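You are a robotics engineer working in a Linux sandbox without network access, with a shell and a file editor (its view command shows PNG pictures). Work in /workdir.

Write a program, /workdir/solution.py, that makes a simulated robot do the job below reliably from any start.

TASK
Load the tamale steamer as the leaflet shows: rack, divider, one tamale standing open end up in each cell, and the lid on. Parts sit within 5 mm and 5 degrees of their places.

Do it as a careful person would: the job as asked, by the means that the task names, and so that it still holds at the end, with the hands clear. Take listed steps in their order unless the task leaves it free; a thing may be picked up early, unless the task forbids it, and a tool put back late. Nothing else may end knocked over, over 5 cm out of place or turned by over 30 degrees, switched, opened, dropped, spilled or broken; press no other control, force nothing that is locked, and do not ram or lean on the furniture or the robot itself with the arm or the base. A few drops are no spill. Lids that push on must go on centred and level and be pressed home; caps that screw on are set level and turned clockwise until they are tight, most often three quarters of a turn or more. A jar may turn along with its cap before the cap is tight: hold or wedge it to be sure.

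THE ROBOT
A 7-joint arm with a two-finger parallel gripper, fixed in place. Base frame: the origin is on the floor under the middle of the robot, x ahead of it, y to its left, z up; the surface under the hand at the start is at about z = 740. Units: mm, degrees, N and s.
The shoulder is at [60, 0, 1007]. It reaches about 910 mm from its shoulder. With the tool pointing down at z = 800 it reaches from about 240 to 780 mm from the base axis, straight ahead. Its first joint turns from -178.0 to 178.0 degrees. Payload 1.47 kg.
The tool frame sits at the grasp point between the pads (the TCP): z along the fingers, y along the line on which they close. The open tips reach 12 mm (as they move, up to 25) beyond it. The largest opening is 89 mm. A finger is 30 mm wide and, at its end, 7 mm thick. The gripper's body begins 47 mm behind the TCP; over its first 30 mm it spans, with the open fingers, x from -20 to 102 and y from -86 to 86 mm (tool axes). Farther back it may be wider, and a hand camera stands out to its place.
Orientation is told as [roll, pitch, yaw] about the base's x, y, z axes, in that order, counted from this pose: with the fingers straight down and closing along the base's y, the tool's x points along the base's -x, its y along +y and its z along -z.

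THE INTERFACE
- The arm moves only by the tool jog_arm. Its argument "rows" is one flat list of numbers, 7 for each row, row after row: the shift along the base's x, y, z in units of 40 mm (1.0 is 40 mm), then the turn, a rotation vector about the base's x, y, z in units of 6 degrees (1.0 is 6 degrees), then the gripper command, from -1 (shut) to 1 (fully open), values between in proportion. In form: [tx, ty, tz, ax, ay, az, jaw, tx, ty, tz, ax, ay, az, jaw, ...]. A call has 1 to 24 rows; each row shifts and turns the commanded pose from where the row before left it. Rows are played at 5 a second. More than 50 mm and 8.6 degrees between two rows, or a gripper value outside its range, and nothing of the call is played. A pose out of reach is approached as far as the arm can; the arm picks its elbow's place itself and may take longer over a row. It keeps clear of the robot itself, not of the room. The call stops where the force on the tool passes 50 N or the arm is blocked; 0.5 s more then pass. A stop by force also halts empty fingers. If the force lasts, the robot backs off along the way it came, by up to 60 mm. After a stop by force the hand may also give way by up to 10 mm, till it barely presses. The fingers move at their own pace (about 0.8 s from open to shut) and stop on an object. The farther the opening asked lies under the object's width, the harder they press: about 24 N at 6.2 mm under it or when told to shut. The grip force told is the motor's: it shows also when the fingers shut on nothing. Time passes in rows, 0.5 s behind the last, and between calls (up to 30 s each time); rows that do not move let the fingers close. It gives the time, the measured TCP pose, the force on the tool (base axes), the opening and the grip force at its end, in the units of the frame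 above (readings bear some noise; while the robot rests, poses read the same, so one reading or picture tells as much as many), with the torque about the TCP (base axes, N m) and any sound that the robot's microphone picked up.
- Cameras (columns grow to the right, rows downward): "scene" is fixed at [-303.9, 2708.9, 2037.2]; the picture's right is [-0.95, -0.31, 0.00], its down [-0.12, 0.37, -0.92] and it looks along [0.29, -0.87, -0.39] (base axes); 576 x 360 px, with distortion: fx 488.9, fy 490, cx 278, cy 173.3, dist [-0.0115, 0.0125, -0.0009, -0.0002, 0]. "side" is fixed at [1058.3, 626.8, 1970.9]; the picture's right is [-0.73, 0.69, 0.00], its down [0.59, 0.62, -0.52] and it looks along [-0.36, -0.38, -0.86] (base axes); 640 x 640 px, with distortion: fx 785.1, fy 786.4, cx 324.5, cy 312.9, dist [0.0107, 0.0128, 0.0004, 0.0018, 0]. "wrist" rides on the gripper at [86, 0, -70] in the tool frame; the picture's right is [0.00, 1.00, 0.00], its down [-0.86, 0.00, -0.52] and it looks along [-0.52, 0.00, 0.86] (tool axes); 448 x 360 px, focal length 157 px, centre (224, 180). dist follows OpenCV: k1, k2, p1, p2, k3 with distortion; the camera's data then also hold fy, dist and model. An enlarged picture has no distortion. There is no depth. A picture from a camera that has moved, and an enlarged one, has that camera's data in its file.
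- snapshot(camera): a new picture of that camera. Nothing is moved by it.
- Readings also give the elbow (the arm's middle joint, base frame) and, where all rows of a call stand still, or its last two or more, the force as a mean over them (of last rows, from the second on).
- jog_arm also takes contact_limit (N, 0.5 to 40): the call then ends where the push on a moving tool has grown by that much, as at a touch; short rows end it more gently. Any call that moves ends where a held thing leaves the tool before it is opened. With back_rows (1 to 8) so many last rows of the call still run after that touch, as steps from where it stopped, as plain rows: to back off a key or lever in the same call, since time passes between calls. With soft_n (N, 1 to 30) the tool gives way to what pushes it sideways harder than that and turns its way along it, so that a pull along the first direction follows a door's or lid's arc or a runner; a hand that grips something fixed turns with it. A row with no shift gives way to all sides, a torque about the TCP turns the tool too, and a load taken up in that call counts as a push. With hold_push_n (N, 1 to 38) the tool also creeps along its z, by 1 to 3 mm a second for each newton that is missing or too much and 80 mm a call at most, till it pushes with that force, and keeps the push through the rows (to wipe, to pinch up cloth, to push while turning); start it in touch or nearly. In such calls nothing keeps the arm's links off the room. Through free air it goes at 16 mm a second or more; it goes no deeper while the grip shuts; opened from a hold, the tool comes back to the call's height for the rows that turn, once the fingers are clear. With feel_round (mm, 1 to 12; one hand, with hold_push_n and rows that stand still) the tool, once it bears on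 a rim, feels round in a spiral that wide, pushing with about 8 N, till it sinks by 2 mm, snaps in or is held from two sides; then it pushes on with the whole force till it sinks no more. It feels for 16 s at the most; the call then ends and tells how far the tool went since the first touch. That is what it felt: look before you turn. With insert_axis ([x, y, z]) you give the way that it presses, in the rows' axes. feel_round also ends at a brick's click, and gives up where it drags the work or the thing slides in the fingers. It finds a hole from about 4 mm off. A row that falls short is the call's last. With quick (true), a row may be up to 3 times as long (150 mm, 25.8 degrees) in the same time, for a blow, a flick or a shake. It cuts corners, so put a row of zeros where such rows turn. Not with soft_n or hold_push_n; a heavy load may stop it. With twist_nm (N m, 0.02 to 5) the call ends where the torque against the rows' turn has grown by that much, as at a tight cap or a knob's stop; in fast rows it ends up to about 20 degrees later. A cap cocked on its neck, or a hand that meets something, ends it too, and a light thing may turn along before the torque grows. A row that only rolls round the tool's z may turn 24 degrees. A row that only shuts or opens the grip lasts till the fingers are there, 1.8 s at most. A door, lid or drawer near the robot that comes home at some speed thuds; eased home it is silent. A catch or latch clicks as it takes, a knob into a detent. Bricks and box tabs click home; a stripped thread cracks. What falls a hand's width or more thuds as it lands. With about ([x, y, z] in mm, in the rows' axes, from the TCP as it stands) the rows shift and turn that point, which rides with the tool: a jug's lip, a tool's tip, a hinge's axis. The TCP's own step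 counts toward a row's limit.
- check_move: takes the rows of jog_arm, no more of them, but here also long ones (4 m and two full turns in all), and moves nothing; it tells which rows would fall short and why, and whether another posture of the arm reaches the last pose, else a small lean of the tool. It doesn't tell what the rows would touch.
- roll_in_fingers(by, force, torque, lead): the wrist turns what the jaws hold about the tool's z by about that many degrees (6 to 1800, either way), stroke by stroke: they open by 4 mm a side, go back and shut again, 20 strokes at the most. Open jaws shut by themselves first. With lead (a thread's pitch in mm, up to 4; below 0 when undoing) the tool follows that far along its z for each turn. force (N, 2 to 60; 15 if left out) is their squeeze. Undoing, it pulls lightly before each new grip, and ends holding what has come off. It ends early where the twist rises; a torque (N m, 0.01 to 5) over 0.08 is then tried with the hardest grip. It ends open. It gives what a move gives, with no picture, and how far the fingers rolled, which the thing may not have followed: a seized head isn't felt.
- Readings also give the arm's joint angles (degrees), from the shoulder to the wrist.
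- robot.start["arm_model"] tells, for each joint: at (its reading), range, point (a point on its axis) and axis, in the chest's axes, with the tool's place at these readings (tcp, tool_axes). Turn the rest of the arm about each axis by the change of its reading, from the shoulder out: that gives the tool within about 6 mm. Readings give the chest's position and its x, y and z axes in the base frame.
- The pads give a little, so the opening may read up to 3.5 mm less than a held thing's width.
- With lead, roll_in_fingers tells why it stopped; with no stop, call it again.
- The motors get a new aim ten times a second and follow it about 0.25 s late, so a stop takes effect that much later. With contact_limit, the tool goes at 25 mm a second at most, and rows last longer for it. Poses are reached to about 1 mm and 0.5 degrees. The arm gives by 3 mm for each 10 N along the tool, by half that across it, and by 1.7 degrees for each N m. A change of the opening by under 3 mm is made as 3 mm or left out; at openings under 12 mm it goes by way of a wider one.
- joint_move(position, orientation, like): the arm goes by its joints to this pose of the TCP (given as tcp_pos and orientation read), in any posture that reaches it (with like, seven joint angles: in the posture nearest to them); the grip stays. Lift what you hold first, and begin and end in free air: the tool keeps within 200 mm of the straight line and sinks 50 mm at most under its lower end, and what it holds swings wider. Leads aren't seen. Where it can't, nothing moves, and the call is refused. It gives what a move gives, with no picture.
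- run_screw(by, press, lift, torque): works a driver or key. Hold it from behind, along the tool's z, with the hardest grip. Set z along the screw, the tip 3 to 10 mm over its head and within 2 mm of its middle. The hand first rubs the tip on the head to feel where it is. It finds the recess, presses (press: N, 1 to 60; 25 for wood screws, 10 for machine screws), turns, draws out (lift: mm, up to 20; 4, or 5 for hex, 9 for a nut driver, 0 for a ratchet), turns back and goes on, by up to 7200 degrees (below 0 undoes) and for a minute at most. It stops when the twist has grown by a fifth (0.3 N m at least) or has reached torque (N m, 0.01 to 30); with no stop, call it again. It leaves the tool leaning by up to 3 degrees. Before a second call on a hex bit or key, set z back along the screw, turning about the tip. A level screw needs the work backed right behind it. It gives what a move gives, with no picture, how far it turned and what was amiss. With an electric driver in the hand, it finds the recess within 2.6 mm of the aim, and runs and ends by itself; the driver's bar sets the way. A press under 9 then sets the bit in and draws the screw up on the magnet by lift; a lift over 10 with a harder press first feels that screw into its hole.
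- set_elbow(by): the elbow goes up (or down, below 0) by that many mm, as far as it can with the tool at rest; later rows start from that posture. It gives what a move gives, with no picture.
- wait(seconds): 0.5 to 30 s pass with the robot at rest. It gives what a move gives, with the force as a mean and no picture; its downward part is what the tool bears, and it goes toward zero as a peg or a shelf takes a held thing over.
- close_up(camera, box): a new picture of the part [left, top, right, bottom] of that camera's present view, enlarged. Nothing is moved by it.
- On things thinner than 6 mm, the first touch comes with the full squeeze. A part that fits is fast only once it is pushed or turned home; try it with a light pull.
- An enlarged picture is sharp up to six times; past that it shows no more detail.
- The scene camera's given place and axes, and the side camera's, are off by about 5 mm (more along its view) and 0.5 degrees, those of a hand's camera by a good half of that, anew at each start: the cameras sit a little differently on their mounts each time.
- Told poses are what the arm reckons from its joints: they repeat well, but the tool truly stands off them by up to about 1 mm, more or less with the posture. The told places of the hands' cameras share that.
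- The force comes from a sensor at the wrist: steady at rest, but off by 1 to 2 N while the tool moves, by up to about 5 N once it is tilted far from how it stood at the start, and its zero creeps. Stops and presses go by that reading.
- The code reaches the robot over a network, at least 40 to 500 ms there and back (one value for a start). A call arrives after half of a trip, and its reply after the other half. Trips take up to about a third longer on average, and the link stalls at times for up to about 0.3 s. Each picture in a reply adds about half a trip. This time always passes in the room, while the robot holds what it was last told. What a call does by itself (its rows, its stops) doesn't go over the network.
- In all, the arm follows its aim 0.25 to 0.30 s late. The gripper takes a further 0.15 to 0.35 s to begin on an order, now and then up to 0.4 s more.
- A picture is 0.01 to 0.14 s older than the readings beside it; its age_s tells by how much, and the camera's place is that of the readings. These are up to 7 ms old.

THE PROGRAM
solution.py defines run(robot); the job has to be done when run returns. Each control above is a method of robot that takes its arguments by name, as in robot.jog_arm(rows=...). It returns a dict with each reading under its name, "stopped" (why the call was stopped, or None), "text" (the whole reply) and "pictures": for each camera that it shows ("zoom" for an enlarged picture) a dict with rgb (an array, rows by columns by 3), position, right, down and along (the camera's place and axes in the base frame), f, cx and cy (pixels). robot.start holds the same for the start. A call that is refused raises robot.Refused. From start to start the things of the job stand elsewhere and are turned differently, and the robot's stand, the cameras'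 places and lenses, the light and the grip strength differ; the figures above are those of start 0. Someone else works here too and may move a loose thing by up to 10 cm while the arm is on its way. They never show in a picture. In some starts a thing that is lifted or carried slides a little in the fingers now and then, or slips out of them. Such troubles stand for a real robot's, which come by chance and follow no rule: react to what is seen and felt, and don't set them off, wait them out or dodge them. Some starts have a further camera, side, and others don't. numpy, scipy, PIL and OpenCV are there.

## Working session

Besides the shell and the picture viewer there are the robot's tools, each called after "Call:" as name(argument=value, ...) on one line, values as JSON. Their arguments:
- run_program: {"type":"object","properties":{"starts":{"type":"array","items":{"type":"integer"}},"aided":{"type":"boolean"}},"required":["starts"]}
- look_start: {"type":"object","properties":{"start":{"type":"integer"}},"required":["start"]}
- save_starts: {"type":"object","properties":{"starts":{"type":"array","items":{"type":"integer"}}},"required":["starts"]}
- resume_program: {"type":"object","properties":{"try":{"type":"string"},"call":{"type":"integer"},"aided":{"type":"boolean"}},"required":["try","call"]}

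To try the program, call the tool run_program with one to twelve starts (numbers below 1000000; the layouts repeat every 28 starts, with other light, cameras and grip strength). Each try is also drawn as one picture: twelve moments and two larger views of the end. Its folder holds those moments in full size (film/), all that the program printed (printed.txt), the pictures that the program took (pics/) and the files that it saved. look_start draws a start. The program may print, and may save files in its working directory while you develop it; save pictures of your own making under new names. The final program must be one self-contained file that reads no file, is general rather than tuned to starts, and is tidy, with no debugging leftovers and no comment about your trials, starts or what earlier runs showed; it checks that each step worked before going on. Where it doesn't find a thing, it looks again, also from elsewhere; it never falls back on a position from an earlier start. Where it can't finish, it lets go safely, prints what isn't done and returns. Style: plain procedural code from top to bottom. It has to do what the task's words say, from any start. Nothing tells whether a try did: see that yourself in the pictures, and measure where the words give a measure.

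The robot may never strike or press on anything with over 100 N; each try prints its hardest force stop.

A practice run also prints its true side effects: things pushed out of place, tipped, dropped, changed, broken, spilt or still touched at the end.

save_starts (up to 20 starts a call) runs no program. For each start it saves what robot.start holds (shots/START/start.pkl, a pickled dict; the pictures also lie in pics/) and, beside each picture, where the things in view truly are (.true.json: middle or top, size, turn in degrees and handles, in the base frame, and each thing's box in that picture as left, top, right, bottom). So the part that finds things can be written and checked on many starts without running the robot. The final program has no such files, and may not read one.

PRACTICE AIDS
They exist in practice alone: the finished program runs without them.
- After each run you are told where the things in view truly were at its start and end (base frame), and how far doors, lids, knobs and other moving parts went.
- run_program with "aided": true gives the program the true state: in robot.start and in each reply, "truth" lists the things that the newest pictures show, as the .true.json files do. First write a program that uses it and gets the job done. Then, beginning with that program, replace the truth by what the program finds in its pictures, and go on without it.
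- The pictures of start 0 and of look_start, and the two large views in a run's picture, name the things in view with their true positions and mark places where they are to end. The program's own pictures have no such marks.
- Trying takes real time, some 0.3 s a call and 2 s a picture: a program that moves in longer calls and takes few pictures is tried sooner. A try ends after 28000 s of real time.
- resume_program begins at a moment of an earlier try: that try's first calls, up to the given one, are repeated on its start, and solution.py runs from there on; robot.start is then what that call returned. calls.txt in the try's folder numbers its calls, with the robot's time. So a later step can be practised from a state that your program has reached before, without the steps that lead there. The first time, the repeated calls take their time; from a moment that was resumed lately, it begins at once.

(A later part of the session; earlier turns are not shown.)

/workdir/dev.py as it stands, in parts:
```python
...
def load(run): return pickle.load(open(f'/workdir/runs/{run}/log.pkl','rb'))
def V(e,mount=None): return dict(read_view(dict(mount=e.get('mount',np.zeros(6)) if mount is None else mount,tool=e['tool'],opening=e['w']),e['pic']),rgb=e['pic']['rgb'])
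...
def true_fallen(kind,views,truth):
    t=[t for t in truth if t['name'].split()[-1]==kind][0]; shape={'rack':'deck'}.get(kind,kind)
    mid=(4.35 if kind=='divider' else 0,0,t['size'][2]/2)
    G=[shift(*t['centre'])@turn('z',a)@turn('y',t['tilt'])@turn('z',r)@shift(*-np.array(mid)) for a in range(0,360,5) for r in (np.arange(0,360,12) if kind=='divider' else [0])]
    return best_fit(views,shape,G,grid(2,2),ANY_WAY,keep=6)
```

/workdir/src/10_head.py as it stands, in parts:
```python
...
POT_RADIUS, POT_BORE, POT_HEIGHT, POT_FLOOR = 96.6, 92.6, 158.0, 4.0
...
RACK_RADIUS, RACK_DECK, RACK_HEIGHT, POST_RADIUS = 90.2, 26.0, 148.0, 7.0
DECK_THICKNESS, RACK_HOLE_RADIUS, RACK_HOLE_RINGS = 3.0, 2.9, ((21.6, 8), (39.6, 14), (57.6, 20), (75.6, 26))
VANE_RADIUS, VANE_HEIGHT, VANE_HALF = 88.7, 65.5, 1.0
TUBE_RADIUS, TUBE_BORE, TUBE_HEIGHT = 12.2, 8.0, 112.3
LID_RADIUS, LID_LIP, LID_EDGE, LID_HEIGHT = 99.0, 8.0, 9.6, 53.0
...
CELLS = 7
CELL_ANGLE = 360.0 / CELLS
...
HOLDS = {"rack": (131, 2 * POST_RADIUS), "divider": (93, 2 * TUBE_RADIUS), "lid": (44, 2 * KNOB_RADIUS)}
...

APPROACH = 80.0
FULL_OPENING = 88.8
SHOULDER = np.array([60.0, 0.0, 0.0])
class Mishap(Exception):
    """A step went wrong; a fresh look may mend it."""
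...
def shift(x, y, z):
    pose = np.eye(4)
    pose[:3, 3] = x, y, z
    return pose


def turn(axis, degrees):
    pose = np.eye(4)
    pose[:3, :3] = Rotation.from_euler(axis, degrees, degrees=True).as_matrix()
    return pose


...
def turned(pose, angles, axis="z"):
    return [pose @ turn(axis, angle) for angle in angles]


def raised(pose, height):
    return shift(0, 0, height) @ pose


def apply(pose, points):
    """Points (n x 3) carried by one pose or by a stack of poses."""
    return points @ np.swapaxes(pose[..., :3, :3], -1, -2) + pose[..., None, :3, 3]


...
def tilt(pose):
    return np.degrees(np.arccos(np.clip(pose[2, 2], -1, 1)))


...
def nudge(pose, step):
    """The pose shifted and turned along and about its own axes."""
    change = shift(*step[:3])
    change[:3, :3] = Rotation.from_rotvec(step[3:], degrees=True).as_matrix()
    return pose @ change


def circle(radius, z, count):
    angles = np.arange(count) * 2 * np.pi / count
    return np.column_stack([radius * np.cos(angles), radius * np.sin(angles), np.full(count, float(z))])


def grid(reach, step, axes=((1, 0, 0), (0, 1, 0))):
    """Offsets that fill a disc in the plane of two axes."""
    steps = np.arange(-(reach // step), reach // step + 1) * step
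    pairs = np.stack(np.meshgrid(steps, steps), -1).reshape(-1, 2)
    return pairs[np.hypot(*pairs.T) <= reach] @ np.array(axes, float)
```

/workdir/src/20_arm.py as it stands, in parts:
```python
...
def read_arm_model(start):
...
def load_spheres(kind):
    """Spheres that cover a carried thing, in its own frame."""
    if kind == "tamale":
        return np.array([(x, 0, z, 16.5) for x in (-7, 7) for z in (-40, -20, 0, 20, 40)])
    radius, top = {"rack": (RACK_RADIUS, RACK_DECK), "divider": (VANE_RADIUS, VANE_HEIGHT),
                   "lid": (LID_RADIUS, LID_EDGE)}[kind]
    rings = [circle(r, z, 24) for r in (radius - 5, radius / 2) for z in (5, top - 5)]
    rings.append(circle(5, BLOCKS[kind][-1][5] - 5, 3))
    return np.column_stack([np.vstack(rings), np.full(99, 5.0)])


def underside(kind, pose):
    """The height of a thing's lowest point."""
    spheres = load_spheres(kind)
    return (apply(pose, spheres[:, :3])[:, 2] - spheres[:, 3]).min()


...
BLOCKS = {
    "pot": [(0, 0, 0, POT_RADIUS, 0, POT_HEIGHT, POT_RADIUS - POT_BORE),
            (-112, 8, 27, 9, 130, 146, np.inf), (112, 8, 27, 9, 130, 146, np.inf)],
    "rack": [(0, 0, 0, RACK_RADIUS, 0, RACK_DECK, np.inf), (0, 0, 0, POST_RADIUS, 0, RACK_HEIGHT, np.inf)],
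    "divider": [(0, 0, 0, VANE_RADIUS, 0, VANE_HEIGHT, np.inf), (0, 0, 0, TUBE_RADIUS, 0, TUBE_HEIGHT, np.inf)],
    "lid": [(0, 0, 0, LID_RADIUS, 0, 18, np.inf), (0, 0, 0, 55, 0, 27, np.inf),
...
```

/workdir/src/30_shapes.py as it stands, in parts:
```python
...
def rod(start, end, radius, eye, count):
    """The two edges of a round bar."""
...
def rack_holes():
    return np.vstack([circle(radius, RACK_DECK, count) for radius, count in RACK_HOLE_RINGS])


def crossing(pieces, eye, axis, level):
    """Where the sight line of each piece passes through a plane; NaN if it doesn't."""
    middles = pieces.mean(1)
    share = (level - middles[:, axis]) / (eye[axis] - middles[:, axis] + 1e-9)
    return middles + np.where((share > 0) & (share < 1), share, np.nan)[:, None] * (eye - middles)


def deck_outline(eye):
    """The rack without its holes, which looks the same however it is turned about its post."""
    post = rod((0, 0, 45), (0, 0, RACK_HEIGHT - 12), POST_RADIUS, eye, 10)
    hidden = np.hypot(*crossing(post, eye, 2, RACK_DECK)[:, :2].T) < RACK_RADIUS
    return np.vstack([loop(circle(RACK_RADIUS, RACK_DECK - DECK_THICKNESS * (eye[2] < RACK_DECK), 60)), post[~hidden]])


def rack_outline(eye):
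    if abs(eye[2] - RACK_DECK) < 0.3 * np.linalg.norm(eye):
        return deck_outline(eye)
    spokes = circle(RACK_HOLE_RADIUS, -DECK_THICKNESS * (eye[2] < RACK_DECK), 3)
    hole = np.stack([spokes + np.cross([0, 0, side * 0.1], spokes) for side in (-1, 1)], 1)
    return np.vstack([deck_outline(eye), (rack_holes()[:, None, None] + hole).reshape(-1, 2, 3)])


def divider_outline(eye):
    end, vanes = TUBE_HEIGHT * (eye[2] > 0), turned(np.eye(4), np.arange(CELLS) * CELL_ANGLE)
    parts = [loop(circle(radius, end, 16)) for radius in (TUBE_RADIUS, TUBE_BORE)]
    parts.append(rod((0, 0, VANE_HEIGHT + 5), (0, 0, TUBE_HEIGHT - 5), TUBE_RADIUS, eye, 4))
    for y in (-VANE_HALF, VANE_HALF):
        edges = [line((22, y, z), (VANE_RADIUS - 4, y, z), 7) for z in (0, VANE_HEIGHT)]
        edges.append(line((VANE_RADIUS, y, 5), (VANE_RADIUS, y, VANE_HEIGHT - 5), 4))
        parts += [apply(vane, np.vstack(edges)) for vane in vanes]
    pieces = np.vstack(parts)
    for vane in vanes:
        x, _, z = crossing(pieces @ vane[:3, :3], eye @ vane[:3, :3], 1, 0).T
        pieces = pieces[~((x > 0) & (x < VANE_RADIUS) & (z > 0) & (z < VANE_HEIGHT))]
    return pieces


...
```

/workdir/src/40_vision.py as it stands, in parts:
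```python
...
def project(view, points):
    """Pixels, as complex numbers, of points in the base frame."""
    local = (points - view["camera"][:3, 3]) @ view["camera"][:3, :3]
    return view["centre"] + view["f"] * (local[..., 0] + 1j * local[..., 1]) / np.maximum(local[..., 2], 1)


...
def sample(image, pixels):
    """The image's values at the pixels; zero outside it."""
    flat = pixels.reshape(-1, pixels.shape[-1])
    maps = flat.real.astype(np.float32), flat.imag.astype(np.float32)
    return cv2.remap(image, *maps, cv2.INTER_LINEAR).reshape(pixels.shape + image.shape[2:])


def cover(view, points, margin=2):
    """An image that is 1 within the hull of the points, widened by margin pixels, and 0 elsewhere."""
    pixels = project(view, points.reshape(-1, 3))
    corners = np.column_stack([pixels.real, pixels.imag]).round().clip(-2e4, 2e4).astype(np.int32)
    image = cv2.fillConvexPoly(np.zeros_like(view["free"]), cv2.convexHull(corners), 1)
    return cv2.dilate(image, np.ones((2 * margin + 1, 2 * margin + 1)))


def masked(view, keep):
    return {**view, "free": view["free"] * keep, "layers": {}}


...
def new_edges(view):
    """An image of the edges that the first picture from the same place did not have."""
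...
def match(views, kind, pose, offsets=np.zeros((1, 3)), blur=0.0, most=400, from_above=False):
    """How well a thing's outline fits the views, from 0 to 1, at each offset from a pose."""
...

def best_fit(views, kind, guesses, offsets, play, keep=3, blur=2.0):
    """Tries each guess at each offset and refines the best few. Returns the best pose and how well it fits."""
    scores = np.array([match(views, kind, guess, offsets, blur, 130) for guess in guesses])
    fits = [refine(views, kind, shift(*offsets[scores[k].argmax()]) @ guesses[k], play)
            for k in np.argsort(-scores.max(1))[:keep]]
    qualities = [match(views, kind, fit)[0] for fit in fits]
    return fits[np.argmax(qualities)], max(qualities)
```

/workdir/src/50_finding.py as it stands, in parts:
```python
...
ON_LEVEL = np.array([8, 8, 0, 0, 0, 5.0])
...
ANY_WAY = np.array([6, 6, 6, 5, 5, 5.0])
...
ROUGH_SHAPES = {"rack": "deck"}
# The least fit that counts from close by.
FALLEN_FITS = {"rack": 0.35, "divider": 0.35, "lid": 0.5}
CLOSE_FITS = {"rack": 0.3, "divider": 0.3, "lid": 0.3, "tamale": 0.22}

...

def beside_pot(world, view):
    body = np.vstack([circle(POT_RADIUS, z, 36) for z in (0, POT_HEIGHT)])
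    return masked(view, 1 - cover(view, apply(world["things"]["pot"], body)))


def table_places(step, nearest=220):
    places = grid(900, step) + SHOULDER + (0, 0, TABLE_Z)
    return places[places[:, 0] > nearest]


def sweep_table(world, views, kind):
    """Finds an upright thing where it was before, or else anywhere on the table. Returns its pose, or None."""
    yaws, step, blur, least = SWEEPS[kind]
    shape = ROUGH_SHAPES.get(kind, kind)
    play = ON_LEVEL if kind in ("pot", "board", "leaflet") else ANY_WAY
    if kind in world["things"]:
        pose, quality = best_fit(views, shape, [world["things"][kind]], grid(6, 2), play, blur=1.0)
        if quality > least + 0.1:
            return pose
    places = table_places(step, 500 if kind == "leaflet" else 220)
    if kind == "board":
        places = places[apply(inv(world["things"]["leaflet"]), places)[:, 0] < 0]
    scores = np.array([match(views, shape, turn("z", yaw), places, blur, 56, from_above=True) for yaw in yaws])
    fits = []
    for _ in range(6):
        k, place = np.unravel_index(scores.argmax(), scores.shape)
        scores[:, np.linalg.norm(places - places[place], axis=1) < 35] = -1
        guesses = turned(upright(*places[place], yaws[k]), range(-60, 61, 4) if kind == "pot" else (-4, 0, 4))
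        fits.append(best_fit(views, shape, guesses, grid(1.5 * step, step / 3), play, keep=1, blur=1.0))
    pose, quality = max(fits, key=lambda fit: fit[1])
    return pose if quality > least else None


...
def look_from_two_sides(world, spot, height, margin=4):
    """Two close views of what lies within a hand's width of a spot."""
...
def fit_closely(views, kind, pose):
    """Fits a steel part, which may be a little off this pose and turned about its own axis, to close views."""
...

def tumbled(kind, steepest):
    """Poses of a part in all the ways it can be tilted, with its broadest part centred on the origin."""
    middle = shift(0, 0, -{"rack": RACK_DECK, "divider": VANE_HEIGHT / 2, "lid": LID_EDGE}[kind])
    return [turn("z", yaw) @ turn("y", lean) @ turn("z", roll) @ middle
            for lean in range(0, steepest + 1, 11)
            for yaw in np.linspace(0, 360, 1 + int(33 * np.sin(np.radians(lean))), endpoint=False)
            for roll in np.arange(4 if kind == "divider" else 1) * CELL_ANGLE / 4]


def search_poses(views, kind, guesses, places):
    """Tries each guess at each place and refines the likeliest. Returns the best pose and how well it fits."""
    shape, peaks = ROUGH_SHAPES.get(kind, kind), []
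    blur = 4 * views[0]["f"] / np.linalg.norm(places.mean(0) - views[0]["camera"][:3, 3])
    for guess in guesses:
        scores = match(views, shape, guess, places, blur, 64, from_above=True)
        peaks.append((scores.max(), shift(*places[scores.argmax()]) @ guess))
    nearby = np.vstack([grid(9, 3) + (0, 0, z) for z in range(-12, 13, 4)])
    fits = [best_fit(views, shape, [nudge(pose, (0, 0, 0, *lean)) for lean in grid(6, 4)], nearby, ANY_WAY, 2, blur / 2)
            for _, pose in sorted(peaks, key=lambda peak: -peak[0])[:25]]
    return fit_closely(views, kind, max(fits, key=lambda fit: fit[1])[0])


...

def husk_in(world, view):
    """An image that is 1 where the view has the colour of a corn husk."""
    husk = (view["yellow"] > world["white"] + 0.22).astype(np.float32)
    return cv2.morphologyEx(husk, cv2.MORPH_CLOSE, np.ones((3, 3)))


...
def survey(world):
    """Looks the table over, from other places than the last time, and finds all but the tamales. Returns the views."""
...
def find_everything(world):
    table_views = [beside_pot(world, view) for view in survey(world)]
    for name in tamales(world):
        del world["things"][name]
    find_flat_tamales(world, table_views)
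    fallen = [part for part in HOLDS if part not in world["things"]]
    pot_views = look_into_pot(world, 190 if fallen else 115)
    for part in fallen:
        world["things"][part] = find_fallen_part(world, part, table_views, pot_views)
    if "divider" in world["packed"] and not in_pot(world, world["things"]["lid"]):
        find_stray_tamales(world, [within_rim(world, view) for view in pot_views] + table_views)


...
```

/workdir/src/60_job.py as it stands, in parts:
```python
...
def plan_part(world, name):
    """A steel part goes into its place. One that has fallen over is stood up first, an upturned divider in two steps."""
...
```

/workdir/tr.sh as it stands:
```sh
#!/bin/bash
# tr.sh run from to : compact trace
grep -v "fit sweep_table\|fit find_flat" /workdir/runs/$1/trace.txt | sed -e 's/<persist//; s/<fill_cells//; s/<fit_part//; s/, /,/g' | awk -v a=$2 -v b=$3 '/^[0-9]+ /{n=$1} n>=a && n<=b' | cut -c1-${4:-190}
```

View /tmp/a.png

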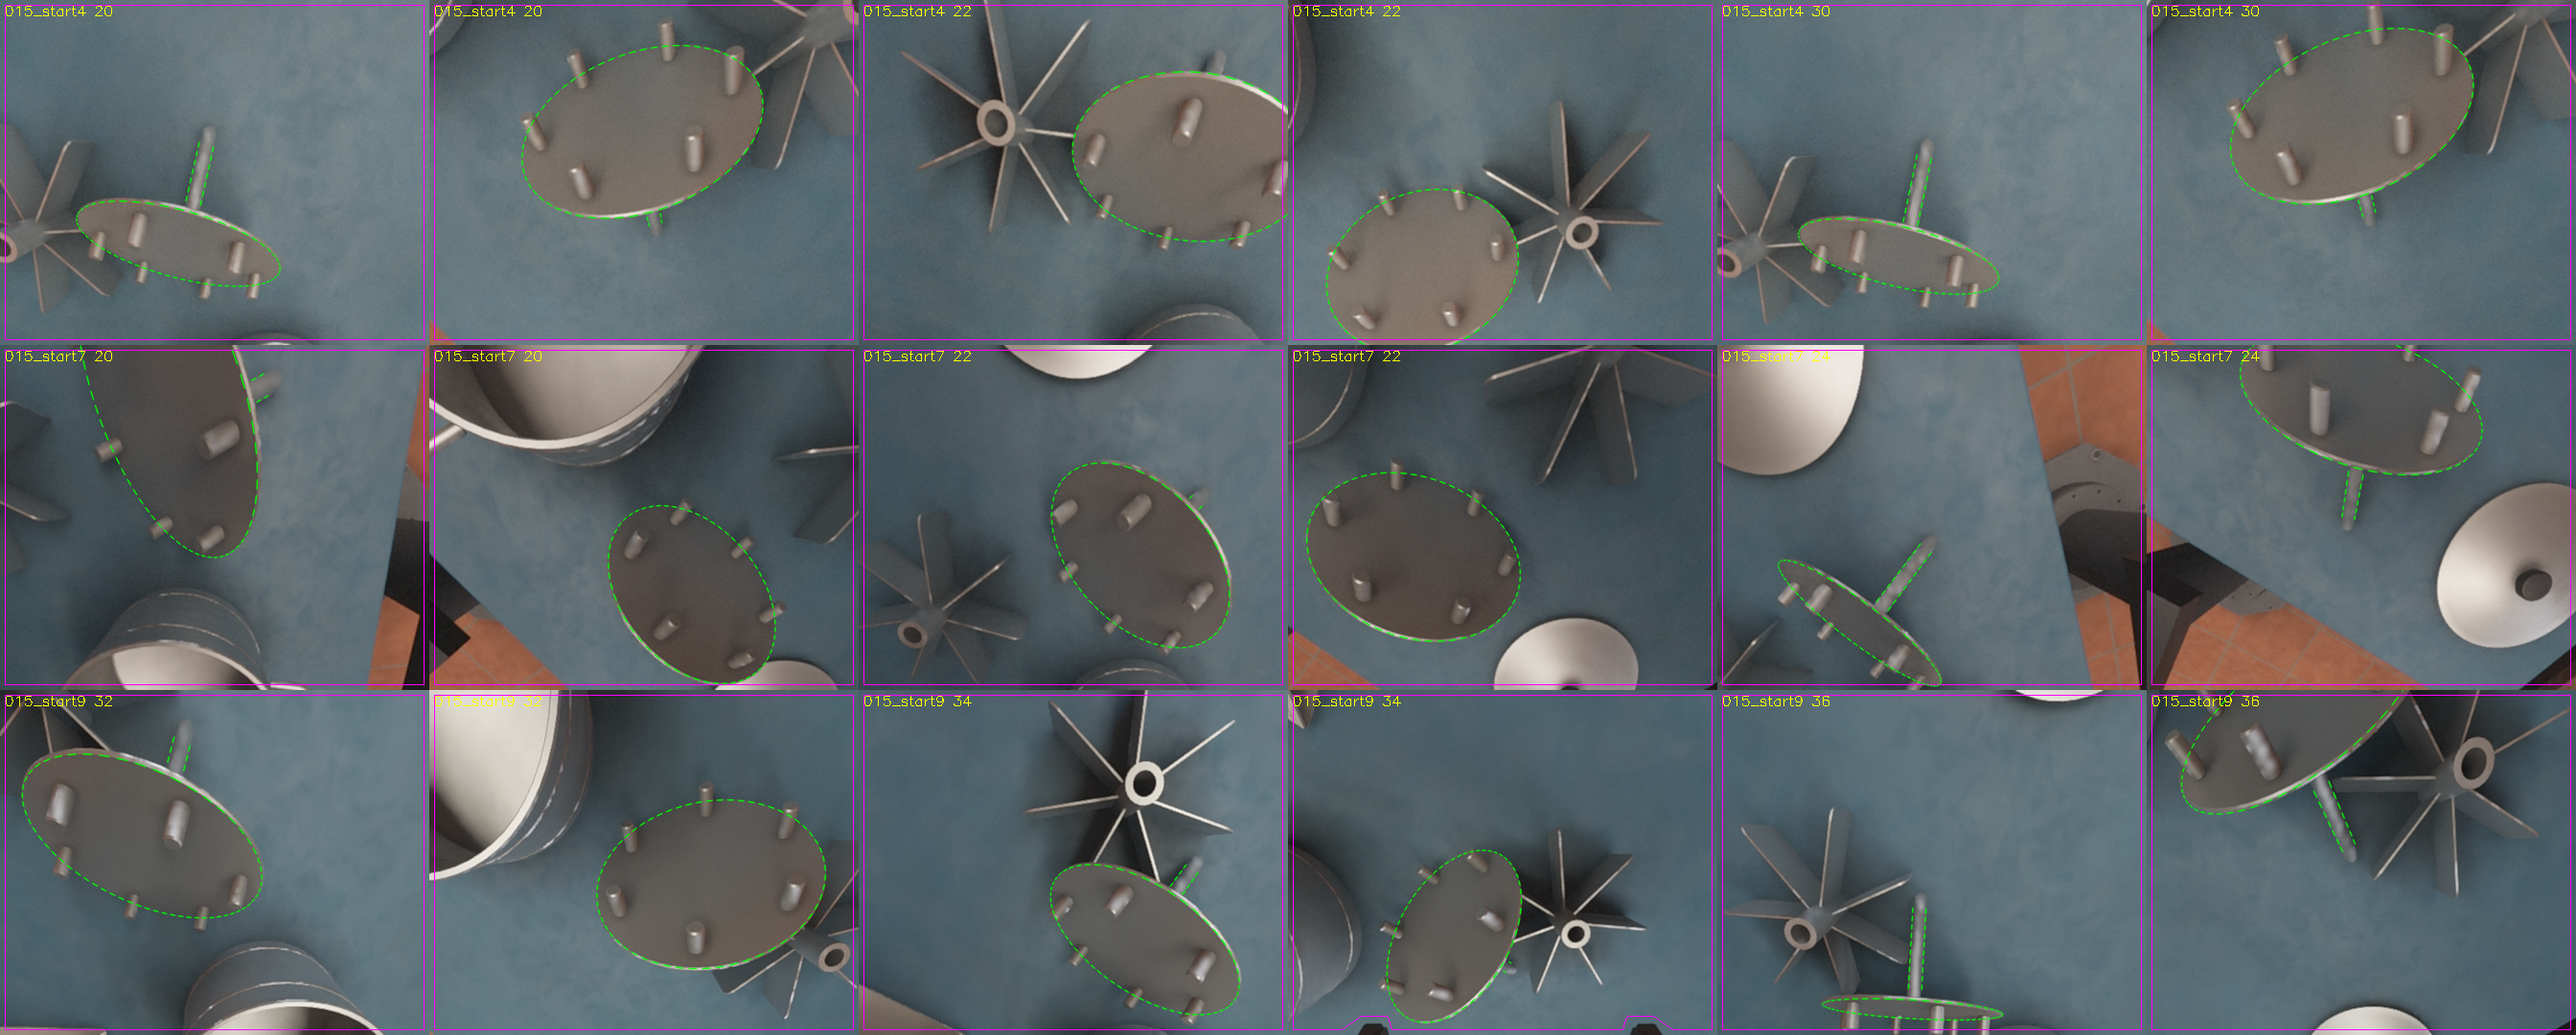

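```bash
cd /workdir && export OMP_NUM_THREADS=1 OPENBLAS_NUM_THREADS=1 && python3 - <<'E'
import re
p='src/30_shapes.py'; s=open(p).read()
old=s[s.index('def rack_outline(eye):'):s.index('def divider_outline(eye):')]
new='''def rack_outline(eye):
    """From above, the rack shows its holes; from the side or from below, its legs."""
    if eye[2] - RACK_DECK > 0.3 * np.linalg.norm(eye):
        spokes = circle(RACK_HOLE_RADIUS, 0, 3)
        hole = np.stack([spokes + np.cross([0, 0, side * 0.1], spokes) for side in (-1, 1)], 1)
        return np.vstack([deck_outline(eye), (rack_holes()[:, None, None] + hole).reshape(-1, 2, 3)])
    legs = np.vstack([rod(foot, foot + (0, 0, 19), LEG_RADIUS, eye, 5) for foot in circle(LEG_RING, 2, 6)])
    hidden = np.hypot(*crossing(legs, eye, 2, RACK_DECK)[:, :2].T) < RACK_RADIUS
    return np.vstack([deck_outline(eye), legs[~hidden]])


'''
s=s.replace(old,new); open(p,'w').write(s)
p='src/10_head.py'; s=open(p).read()
s=s.replace("VANE_RADIUS, VANE_HEIGHT","LEG_RING, LEG_RADIUS = 76.0, 5.0\nVANE_RADIUS, VANE_HEIGHT",1); open(p,'w').write(s)
E
cat > /tmp/t.py <<'E'
exec(open('/workdir/dev.py').read())
C=[]
for run in ('015_start4','015_start7','015_start9'):
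  L=load(run)
  idx=[i for i,e in enumerate(L) if e['tag'].startswith('look_from_two_sides<find_fallen')][:6]
  for i in idx[::2]:
    vs=[V(L[i]),V(L[i+1])]
    P,q=true_fallen('rack',vs,L[i]['truth']); C.append((vs,P))
for LEG_RING in (70,72,74,76,78):
  for LEG_RADIUS in (4,4.5,5,5.5):
    print(LEG_RING,LEG_RADIUS,np.round([best_fit(vs,'rack',turned(P,np.arange(0,60,2)),grid(1,1),ANY_WAY/2)[1] for vs,P in C],2))
E
python3 /tmp/t.py; ./tr.sh 015_start9 36 100 150 | grep -v "fit look_into_pot\|travel<survey\|travel<view"
```

```text
70 4 [0.58 0.62 0.58 0.57 0.56 0.58 0.58 0.6  0.6 ]
70 4.5 [0.59 0.59 0.6  0.57 0.55 0.58 0.57 0.6  0.6 ]
70 5 [0.58 0.59 0.59 0.56 0.54 0.56 0.59 0.59 0.6 ]
70 5.5 [0.55 0.58 0.57 0.53 0.51 0.55 0.6  0.59 0.6 ]
72 4 [0.65 0.69 0.67 0.6  0.63 0.61 0.66 0.65 0.62]
72 4.5 [0.64 0.67 0.65 0.63 0.65 0.63 0.68 0.64 0.63]
72 5 [0.63 0.65 0.63 0.66 0.66 0.64 0.68 0.63 0.62]
72 5.5 [0.62 0.65 0.64 0.66 0.69 0.63 0.68 0.64 0.61]
74 4 [0.67 0.69 0.66 0.65 0.65 0.63 0.69 0.64 0.62]
74 4.5 [0.66 0.69 0.66 0.66 0.68 0.63 0.71 0.64 0.61]
74 5 [0.64 0.66 0.64 0.68 0.69 0.63 0.71 0.63 0.61]
74 5.5 [0.58 0.6  0.6  0.7  0.7  0.63 0.71 0.58 0.6 ]
76 4 [0.56 0.57 0.63 0.63 0.62 0.62 0.67 0.56 0.61]
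76 4.5 [0.59 0.54 0.6  0.63 0.64 0.57 0.67 0.54 0.6 ]
76 5 [0.57 0.52 0.57 0.63 0.63 0.57 0.64 0.54 0.59]
76 5.5 [0.54 0.52 0.54 0.62 0.61 0.56 0.63 0.51 0.57]
78 4 [0.55 0.53 0.57 0.51 0.56 0.51 0.53 0.51 0.59]
78 4.5 [0.54 0.5  0.54 0.5  0.53 0.53 0.55 0.5  0.55]
78 5 [0.52 0.49 0.52 0.5  0.52 0.52 0.55 0.49 0.57]
78 5.5 [0.5  0.48 0.49 0.52 0.52 0.5  0.56 0.49 0.56]
36 67.8 travel<come_alongside<come_alongside [642.8,-219.9,1062.1] [0.0,0.1,-175.3] F [0.0,-0.2,-1.2] w 14.0 28.3 cmd 0.0 q [-20,34,-2,55,1,92,-26] 
37 69.3 jog<come_alongside<put_down [612.3,-110.7,1061.6] [0.0,0.1,-175.3] F [-0.1,0.3,-1.3] w 14.0 27.9 cmd 0.0 q [-12,17,0,79,0,83,-16] 
DROP rack 112
38 71.2 set_opening<come_alongside<put_down [612.5,-110.8,1061.3] [0.0,0.1,-175.3] F [-0.1,0.1,-0.1] w 22.0 0.1 cmd 22.0 q [-12,18,0,79,0,83,-16] 
39 72.5 set_opening<come_alongside<put_down [612.5,-110.8,1061.4] [0.0,0.1,-175.3] F [0.0,0.0,-0.1] w 22.0 0.0 cmd 22.0 q [-12,18,0,79,0,83,-16] 
MISHAP dropped
40 73.4 jog<back_off<back_off [612.5,-110.8,1061.4] [0.0,0.1,-175.3] F [0.0,0.2,0.0] w 22.0 0.2 cmd 22.0 q [-12,18,0,79,0,83,-16] 
41 75.5 set_opening<back_off<back_off [612.5,-110.8,1061.4] [0.0,0.1,-175.3] F [0.0,0.0,-0.1] w 88.5 0.0 cmd 88.8 q [-12,18,0,79,0,83,-16] 
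43 PIC 15 survey<find_everything
45 PIC 16 survey<find_everything
47 PIC 17 survey<find_everything
49 PIC 18 look_from_two_sides<look_into_pot<find_everything
51 PIC 19 look_from_two_sides<look_into_pot<find_everything
    plan rack ([584.0,-2.0,744.0],'tilt',0,'lean',0) 1.0s
52 97.5 travel<move [588.4,4.9,949.4] [1.3,-0.7,176.1] F [-0.1,0.2,-0.1] w 88.5 0.0 cmd 88.8 q [-1,13,2,104,-2,64,6] 
53 PIC 20 inspect<move
    fit fit_closely deck q 0.50 [584.1,-1.0,725.3] err [-140.2,259.4,-103.2] yaw -55.4 tilt 1.3/125 0.0s
    fit fit_closely rack q 0.14 [583.6,-1.5,724.6] err [-140.8,258.9,-103.9] yaw -41.2 tilt 1.0/125 0.1s
MISHAP the rack is not where it should be
54 100.0 jog<back_off<back_off [588.5,6.0,1000.3] [1.3,-0.7,176.2] F [0.1,0.2,-0.1] w 88.5 0.0 cmd 88.8 q [-1,11,2,98,-2,72,6] 
55 101.3 set_opening<back_off<back_off [588.5,5.9,1000.3] [1.3,-0.7,176.2] F [-0.2,0.2,0.2] w 88.5 0.1 cmd 88.8 q [-1,11,2,98,-2,72,6] 
57 PIC 21 survey<find_everything
59 PIC 22 survey<find_everything
61 PIC 23 survey<find_everything
63 PIC 24 look_from_two_sides<look_into_pot<find_everything
65 PIC 25 look_from_two_sides<look_into_pot<find_everything
    plan rack ([585.0,-0.0,744.0],'tilt',0,'lean',0) 1.0s
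66 123.7 travel<move [580.7,-11.2,950.2] [-2.9,0.9,-175.8] F [-0.1,0.1,0.3] w 88.5 0.0 cmd 88.8 q [-2,10,-1,108,4,62,-8] 
67 PIC 26 inspect<move
    fit fit_closely deck q 0.50 [583.8,-1.0,724.4] err [-140.6,259.3,-104.1] yaw 103.2 tilt 1.5/125 0.0s
    fit fit_closely rack q 0.15 [583.7,-1.1,724.2] err [-140.6,259.3,-104.2] yaw 107.7 tilt 1.2/125 0.1s
MISHAP the rack is not where it should be
68 125.3 jog<back_off<back_off [580.9,-13.7,999.6] [-2.9,1.0,-175.7] F [-0.1,0.3,-0.4] w 88.5 0.1 cmd 88.8 q [-2,8,-1,102,3,70,-8] 
69 126.6 set_opening<back_off<back_off [581.0,-13.8,1000.0] [-2.9,0.9,-175.7] F [0.3,0.2,0.1] w 88.5 0.2 cmd 88.8 q [-2,8,-1,102,3,70,-8] 
71 PIC 27 survey<find_everything
73 PIC 28 survey<find_everything
75 PIC 29 survey<find_everything
77 PIC 30 look_from_two_sides<look_into_pot<find_everything
79 PIC 31 look_from_two_sides<look_into_pot<find_everything
    fit fit_closely deck q 0.70 [583.7,0.0,726.7] err [-140.6,260.3,-101.8] yaw 147.8 tilt 6.6/125 0.0s
    fit fit_closely rack q 0.19 [583.6,-0.2,726.3] err [-140.7,260.1,-102.1] yaw 147.0 tilt 6.5/125 0.2s
81 PIC 32 look_from_two_sides<find_fallen_part<find_everything
83 PIC 33 look_from_two_sides<find_fallen_part<find_everything
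    fit fit_closely deck q 0.61 [697.3,-160.5,828.7] err [-27.0,99.8,0.3] yaw 117.4 tilt 125.1/125 0.0s
    fit fit_closely rack q 0.16 [697.3,-160.7,828.6] err [-27.0,99.7,0.2] yaw 117.3 tilt 124.9/125 0.2s
85 PIC 34 look_from_two_sides<find_fallen_part<find_everything
87 PIC 35 look_from_two_sides<find_fallen_part<find_everything
    fit fit_closely deck q 0.34 [752.8,-244.3,817.1] err [28.4,16.0,-11.4] yaw 113.8 tilt 76.8/125 0.0s
    fit fit_closely rack q 0.33 [752.4,-244.1,818.0] err [28.1,16.3,-10.5] yaw 113.9 tilt 76.7/125 0.1s
89 PIC 36 look_from_two_sides<find_fallen_part<find_everything
91 PIC 37 look_from_two_sides<find_fallen_part<find_everything
    fit fit_closely deck q 0.55 [697.1,-169.1,819.7] err [-27.2,91.3,-8.8] yaw 116.0 tilt 117.2/125 0.0s
    fit fit_closely rack q 0.58 [696.7,-166.8,816.5] err [-27.6,93.5,-11.9] yaw 116.4 tilt 117.3/125 0.1s
    plan rack None 0.2s
MISHAP the rack can't be taken as it lies
92 177.8 jog<back_off<back_off [617.3,-327.9,1019.9] [0.0,0.1,-131.3] F [0.2,0.3,0.0] w 88.5 0.1 cmd 88.8 q [-31,39,0,53,0,88,-79] 
93 179.1 set_opening<back_off<back_off [617.0,-329.0,1020.1] [0.0,0.1,-131.3] F [0.1,0.4,0.1] w 88.5 0.0 cmd 88.8 q [-31,39,0,53,0,88,-79] 
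95 PIC 38 survey<find_everything
97 PIC 39 survey<find_everything
99 PIC 40 survey<find_everything
```

```bash
cd /workdir && export OMP_NUM_THREADS=1 OPENBLAS_NUM_THREADS=1 && python3 - <<'E'
def sub(p,a,b):
    s=open(p).read(); assert s.count(a)==1,(p,a,s.count(a)); open(p,'w').write(s.replace(a,b))
def between(p,a,b,new):
    s=open(p).read(); i=s.index(a); j=s.index(b,i); open(p,'w').write(s[:i]+new+s[j:])
sub('src/10_head.py',"76.0, 5.0","73.3, 4.6")
sub('src/10_head.py',"\nAPPROACH = 80.0","""# The tilts in which a part that has fallen over comes to rest on a level top.
RESTING_TILTS = {"rack": (125.3,), "divider": (90, 145.4), "lid": ()}

APPROACH = 80.0""")
between('src/20_arm.py','    rings = [circle(r, z, 24)','def underside','''    count = CELLS if kind == "divider" else 24
    rings = [circle(r, z, count) for r in (radius - 5, radius / 2) for z in (5, top / 2, top - 5)]
    centres = np.vstack([*rings, circle(BLOCKS[kind][-1][3] - 5, BLOCKS[kind][-1][5] - 5, 6)])
    return np.column_stack([centres, np.full(len(centres), 5.0)])


''')
between('src/50_finding.py','def tumbled(','def husk_in','''def tumbled(kind, leans, step, rolls=(0,)):
    """Poses of a part that leans in any direction, in steps of some degrees, with its broadest part on the origin."""
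    middle = shift(0, 0, -{"rack": RACK_DECK, "divider": VANE_HEIGHT / 2, "lid": LID_EDGE}[kind])
    return [turn("z", yaw) @ turn("y", lean) @ turn("z", 180 + roll) @ middle for lean in leans for roll in rolls
            for yaw in np.linspace(0, 360, 1 + int(360 / step * np.sin(np.radians(lean))), endpoint=False)]


def grounded(kind, poses):
    """The poses moved up or down until the thing just touches the height 0."""
    return [raised(pose, -underside(kind, pose)) for pose in poses]


def search_poses(views, kind, guesses, places, keep):
    """Tries each guess at each place and refines the likeliest. Returns the best pose and how well it fits."""
    shape, peaks = ROUGH_SHAPES.get(kind, kind), []
    blur = 4 * views[0]["f"] / np.linalg.norm(places.mean(0) - views[0]["camera"][:3, 3])
    for guess in guesses:
        scores = match(views, shape, guess, places, blur, 64, from_above=True)
        peaks.append((scores.max(), shift(*places[scores.argmax()]) @ guess))
    nearby = np.vstack([grid(9, 3) + (0, 0, z) for z in range(-12, 13, 4)])
    fits = [best_fit(views, shape, [nudge(pose, (0, 0, 0, *lean)) for lean in grid(6, 4)], nearby, ANY_WAY, 2, blur / 2)
            for _, pose in sorted(peaks, key=lambda peak: -peak[0])[:keep]]
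    return best_of(fit_closely(views, kind, pose) for pose, _ in sorted(fits, key=lambda fit: -fit[1])[:keep // 2])


def changed_spots(views, count):
    """The places where the table has most changed since it was first seen."""
    places, edges, showing, spots = table_places(10), 0, 0.3, []
    for view in views:
        layers = cv2.GaussianBlur(np.dstack([new_edges(view) * view["free"], view["free"]]), (0, 0), 16)
        values = sample(layers, project(view, places + (0, 0, 60)))
        edges, showing = edges + values[:, 0], showing + values[:, 1]
    for _ in range(count):
        spots.append(places[np.argmax(edges / showing)])
        edges[np.linalg.norm(places - spots[-1], axis=1) < 130] = 0
    return spots


def find_fallen_part(world, kind, table_views, pot_views):
    """Finds a steel part that lies in any way: in or on the pot, on the table, or leaning on something."""
    rolls = np.arange(4 if kind == "divider" else 1) * CELL_ANGLE / 4
    places = np.vstack([grid(66, 10) + world["things"]["pot"][:3, 3] + (0, 0, z) for z in range(30, 200, 11)])
    fits = [search_poses(pot_views, kind, tumbled(kind, range(0, 89, 11), 11, rolls), places, 24)]
    for spot in changed_spots(table_views, 3):
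        for leans, step, turns, keep in ((RESTING_TILTS[kind], 5, [0], 6), (range(0, 155, 11), 11, rolls, 24)):
            if leans and best_of(fits)[1] < SURE_FIT:
                views = look_from_two_sides(world, raised(shift(*spot), 60), 220, margin=25)
                guesses = grounded(kind, tumbled(kind, leans, step, turns))
                fits.append(search_poses(views, kind, guesses, spot + grid(130, 8), keep))
    pose, quality = best_of(fits)
    if quality < FALLEN_FITS[kind]:
        raise Mishap(f"the {kind} is not to be seen")
    return pose


''')
sub('src/40_vision.py','def best_fit(','''def best_of(fits):
    return max(fits, key=lambda fit: fit[1])


def best_fit(''')
sub('src/50_finding.py','    pose, quality = max(fits, key=lambda fit: fit[1])\n','    pose, quality = best_of(fits)\n')
sub('src/50_finding.py','CLOSE_FITS = {','SURE_FIT = 0.5\nCLOSE_FITS = {')
E
cat > /tmp/t.py <<'E'
exec(open('/workdir/dev.py').read())
for run in ('015_start4','015_start7','015_start9','015_start6'):
  L=load(run)
  idx=[i for i,e in enumerate(L) if e['tag'].startswith('look_from_two_sides<find_fallen')][:8]
  for i in idx[::2]:
    vs=[V(L[i]),V(L[i+1])]
    spot=(apply(L[i]['tool'],np.array([[50,0,220.]]))[0]); spot[2]=740
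    t=time.process_time(); A,qa=search_poses(vs,'rack',grounded('rack',tumbled('rack',(125.3,),5)),spot+grid(130,8),6); t1=time.process_time()
    B,qb=search_poses(vs,'rack',grounded('rack',tumbled('rack',range(0,155,11),11)),spot+grid(130,8),24)
    print(run,i,spot,'rest',round(qa,2),A[:3,3],round(tilt(A)),f'{t1-t:.1f}s','gen',round(qb,2),B[:3,3],round(tilt(B)),f'{time.process_time()-t1:.1f}s')
E
python3 /tmp/t.py
```

```text
015_start4 20 [ 559.92 -139.91  740.  ] rest 0.63 [594.61 -75.39 827.02] 127 1.7s gen 0.63 [594.58 -74.74 828.7 ] 126 7.0s
015_start4 22 [670.22 -70.52 740.  ] rest 0.69 [591.8  -75.89 828.08] 127 1.6s gen 0.21 [ 620.57 -153.11  830.92] 65 8.0s
015_start4 30 [ 559.81 -150.76  740.  ] rest 0.63 [594.58 -75.04 828.76] 126 1.9s gen 0.65 [594.49 -75.47 827.24] 126 7.4s
015_start4 32 [670.94 -79.79 740.  ] rest 0.68 [591.72 -75.74 827.19] 126 1.7s gen 0.31 [597.44 -67.72 837.45] 131 7.3s
015_start7 20 [ 440.01 -148.78  740.  ] rest 0.22 [476.1  -45.68 829.11] 133 1.8s gen 0.23 [475.12 -43.01 830.31] 135 7.8s
015_start7 22 [ 509.67 -259.    740.  ] rest 0.7 [ 482.87 -212.84  826.72] 126 1.5s gen 0.68 [ 484.08 -212.55  827.4 ] 125 6.9s
015_start7 24 [ 380.   -270.25  740.  ] rest 0.64 [ 484.38 -213.12  827.79] 126 1.5s gen 0.29 [ 310.93 -348.52  814.47] 66 6.7s
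015_start7 31 [ 399.85 -229.68  740.  ] rest 0.64 [ 484.1  -213.11  827.43] 125 1.6s gen 0.64 [ 484.11 -213.12  827.4 ] 125 7.1s
015_start9 32 [ 640.46 -161.    740.  ] rest 0.25 [586.73 -52.8  830.26] 127 1.7s gen 0.23 [587.9  -52.78 829.58] 127 6.8s
015_start9 34 [ 779.1 -243.9  740. ] rest 0.65 [ 696.1  -159.97  827.69] 126 1.5s gen 0.65 [ 696.13 -159.98  827.75] 126 6.7s
015_start9 36 [ 650.26 -291.12  740.  ] rest 0.62 [ 696.76 -159.79  825.93] 126 1.5s gen 0.53 [ 698.8  -151.52  834.41] 135 6.7s
015_start6 20 [ 430.88 -189.64  740.  ] rest 0.25 [ 270.52 -184.79  814.96] 121 1.5s gen 0.38 [ 271.   -176.15  833.07] 116 6.0s
015_start6 22 [ 548.3  -568.74  740.  ] rest 0.29 [ 501.89 -657.83  817.26] 129 1.5s gen 0.3 [ 463.01 -577.83  818.35] 76 5.3s
015_start6 24 [ 319.34 -260.76  740.  ] rest 0.14 [ 388.72 -406.64  821.25] 117 1.5s gen 0.35 [ 301.46 -345.73  818.31] 74 6.7s
015_start6 32 [ 419.83 -169.82  740.  ] rest 0.24 [ 272.82 -233.33  825.74] 119 1.4s gen 0.35 [ 260.24 -151.06  821.87] 115 6.0s
```

```bash
cd /workdir && export OMP_NUM_THREADS=1 OPENBLAS_NUM_THREADS=1 && cat > ed.py <<'E'
def sub(p,a,b):
    s=open(p).read(); assert s.count(a)==1,(p,a,s.count(a)); open(p,'w').write(s.replace(a,b))
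def between(p,a,b,new):
    s=open(p).read(); i=s.index(a); j=s.index(b,i) if b else len(s); open(p,'w').write(s[:i]+new+s[j:])
H,A,S,VI,F,J=['src/'+n+'.py' for n in('10_head','20_arm','30_shapes','40_vision','50_finding','60_job')]
E
python3 - <<'E'
exec(open('ed.py').read())
between(F,'def beside_pot(','def table_places','''def beside(world, views, names):
    """The views without the pot or the lid, whose round edges are easily taken for the rack's."""
    for name in set(names) & set(world["things"]):
        radius, heights = {"pot": (POT_RADIUS, (0, POT_HEIGHT)), "lid": (LID_RADIUS, (0, LID_EDGE))}[name]
        body = apply(world["things"][name], np.vstack([circle(radius, z, 36) for z in heights]))
        views = [masked(view, 1 - cover(view, body)) for view in views]
    return views


''')
sub(F,'''    shape = ROUGH_SHAPES.get(kind, kind)
    play = ON_LEVEL if kind in ("pot", "board", "leaflet") else ANY_WAY
''','''    shape, play = ROUGH_SHAPES.get(kind, kind), ANY_WAY if kind in HOLDS else ON_LEVEL
    views = beside(world, views, {"pot", "lid"} - {kind} if kind in HOLDS else ())
''')
sub(F,'table_views = [beside_pot(world, view) for view in survey(world)]','table_views = beside(world, survey(world), ["pot"])')
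between(F,'    for spot in changed_spots(table_views, 3):','    pose, quality = best_of(fits)\n    if quality < FALLEN','''    for spot in changed_spots(table_views, 3):
        if best_of(fits)[1] > SURE_FIT:
            break
        views = beside(world, look_from_two_sides(world, raised(shift(*spot), 60), 220, margin=45), ["pot", "lid"])
        for guesses in (tumbled(kind, RESTING_TILTS[kind], 5), tumbled(kind, range(0, 155, 11), 11, rolls)):
            if guesses and best_of(fits)[1] <= SURE_FIT:
                fits.append(search_poses(views, kind, grounded(kind, guesses), spot + grid(130, 8)))
''')
sub(F,'11, rolls), places, 24)]','11, rolls), places)]')
sub(F,'guesses, places, keep):','guesses, places):')
sub(F,'-peak[0])[:keep]]','-peak[0])[:24]]')
sub(F,'[:keep // 2])','[:12])')
sub(F,'FALLEN_FITS = {"rack": 0.35, "divider": 0.35, "lid": 0.5}','FALLEN_FITS = {"rack": 0.42, "divider": 0.35, "lid": 0.5}')
E
cat > /tmp/t.py <<'E'
exec(open('/workdir/dev.py').read())
for run in ('015_start4','015_start7','015_start9','015_start6'):
  L=load(run)
  idx=[i for i,e in enumerate(L) if e['tag'].startswith('look_from_two_sides<find_fallen')][:6]
  for i in idx[::2]:
    vs=beside(L[i],[V(L[i]),V(L[i+1])],['pot','lid'])
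    spot=(apply(L[i]['tool'],np.array([[50,0,220.]]))[0]); spot[2]=740
    t=time.process_time(); A,qa=search_poses(vs,'rack',grounded('rack',tumbled('rack',(125.3,),5)),spot+grid(130,8)); t1=time.process_time()
    B,qb=search_poses(vs,'rack',grounded('rack',tumbled('rack',range(0,155,11),11)),spot+grid(130,8))
    print(run,i,spot,'rest',round(qa,2),A[:3,3],round(tilt(A)),f'{t1-t:.1f}s','gen',round(qb,2),B[:3,3],round(tilt(B)),f'{time.process_time()-t1:.1f}s')
E
python3 /tmp/t.py
```

```text
015_start4 20 [ 559.92 -139.91  740.  ] rest 0.63 [594.61 -75.39 827.02] 127 5.2s gen 0.63 [594.58 -74.74 828.7 ] 126 6.3s
015_start4 22 [670.22 -70.52 740.  ] rest 0.69 [591.8  -75.89 828.08] 127 5.3s gen 0.21 [ 620.57 -153.11  830.92] 65 6.6s
015_start4 30 [ 559.81 -150.76  740.  ] rest 0.63 [594.58 -75.04 828.76] 126 5.1s gen 0.65 [594.49 -75.47 827.24] 126 6.3s
015_start7 20 [ 440.01 -148.78  740.  ] rest 0.66 [ 484.07 -213.44  827.46] 125 4.9s gen 0.29 [458.55  12.43 818.35] 122 6.4s
015_start7 22 [ 509.67 -259.    740.  ] rest 0.7 [ 482.9  -212.89  826.7 ] 126 5.0s gen 0.68 [ 484.08 -212.55  827.4 ] 125 6.8s
015_start7 24 [ 380.   -270.25  740.  ] rest 0.64 [ 484.43 -213.12  827.66] 126 5.3s gen 0.64 [ 484.3  -213.12  827.98] 126 6.6s
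015_start9 32 [ 640.46 -161.    740.  ] rest 0.71 [ 697.12 -161.59  828.16] 126 5.3s gen 0.69 [ 697.32 -160.49  828.55] 125 6.3s
015_start9 34 [ 779.1 -243.9  740. ] rest 0.65 [ 696.14 -159.98  827.77] 126 4.8s gen 0.65 [ 696.13 -159.98  827.75] 126 7.0s
015_start9 36 [ 650.26 -291.12  740.  ] rest 0.62 [ 696.81 -159.79  825.88] 126 5.4s gen 0.55 [ 698.83 -151.52  834.37] 135 7.1s
015_start6 20 [ 430.88 -189.64  740.  ] rest 0.25 [ 270.52 -184.79  814.96] 121 5.4s gen 0.38 [ 271.   -176.15  833.07] 116 7.1s
015_start6 22 [ 548.3  -568.74  740.  ] rest 0.29 [ 501.89 -657.83  817.26] 129 5.2s gen 0.41 [ 476.6  -620.5   839.46] 104 6.2s
015_start6 24 [ 319.34 -260.76  740.  ] rest 0.18 [ 212.49 -262.16  827.01] 130 4.9s gen 0.35 [ 301.46 -345.73  818.31] 74 6.6s
```

```bash
cd /workdir && export OMP_NUM_THREADS=1 OPENBLAS_NUM_THREADS=1 && cat >> dev.py <<'E'
def world_of(run,i=-1):
    e=load(run)[i]; st=pickle.load(open('/workdir/shots/%d/start.pkl'%(int(run.split('start')[1])%28),'rb'))
    e0=[x for x in load(run) if all(k in x['things'] for k in HOLDS)][0]
    return dict(arm=read_arm_model(st),things=dict(e['things']),places={k:e0['things'][k] for k in HOLDS},packed=list(e['packed']),opening=88.8,held=None,white=e['white'],mount=e['mount'])
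E
cat > /tmp/t.py <<'E'
exec(open('/workdir/dev.py').read())
for run in ('015_start4','015_start7','015_start9'):
  L=load(run); i=[i for i,e in enumerate(L) if e['tag'].startswith('look_from_two_sides<find_fallen')][2]
  w=world_of(run,i); P,q=true_fallen('rack',[V(L[i]),V(L[i+1])],L[i]['truth']); w['things']['rack']=P
  t=time.process_time(); c=plan_part(w,'rack'); print(run,c and (c[1][:3,3],180-tilt(c[0])),time.process_time()-t)
# feasibility map
w=world_of('015_start4',18); w['things'].pop('divider'); 
for kind,tl in(('rack',125.3),('divider',90)):
 print(kind)
 w['things'].pop('rack',None)
 for r in (330,420,520,620,700,780):
  row=[]
  for az in range(0,360,30):
    P=grounded(kind,[turn('y',tl)@turn('z',180)@shift(0,0,-26)])[0]
    w['things'][kind]=shift(60,0,740)@turn('z',-27)@shift(r-60,0,0)@turn('z',az)@P
    c=plan_part(w,kind); row.append('  . ' if not c else '%3d%s'%(round(180-tilt(c[0])),' ' if tilt(c[1])<5 else '*'))
  print(r,*row)
E
python3 /tmp/t.py
```

```text
015_start4 (array([ 507.47, -211.62,  740.  ]), np.float64(79.99999999999999)) 0.31941571299999993
015_start7 (array([ 446.96, -224.18,  740.  ]), np.float64(79.99999999999999)) 0.220837465
015_start9 None 0.20478609800000003
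rack
330  80   80   80   90    .    .    .   90   80   80   80   80 
420  80   80   80   80    .   90    .   80   80   80   90   80 
520  90   80   80   80   80   80   90   80   80   90   90   90 
620   .   90   80   80   80   80   80   80   90   90   80   90 
700   .    .   80   80   80   80   80   80   90   80   80    . 
780   .    .   90   80   80   80   80   80   80   80   90    . 
divider
330  30   30   35  130*  60  130* 130* 130*  40   30   30   30 
420  60   35   30   60   60   70  130*  60   30   30   30   35 
520  70   60   35   30   60   40   70   40   30   35   35   60 
620 110*  70   60   30   30   30   60   30   35   35   60   70 
700 110* 130*  60   35   30   30   35   30   35   35   60  130*
780 110* 130*  70   40   30   30   40   30   30   40   70  130*
```

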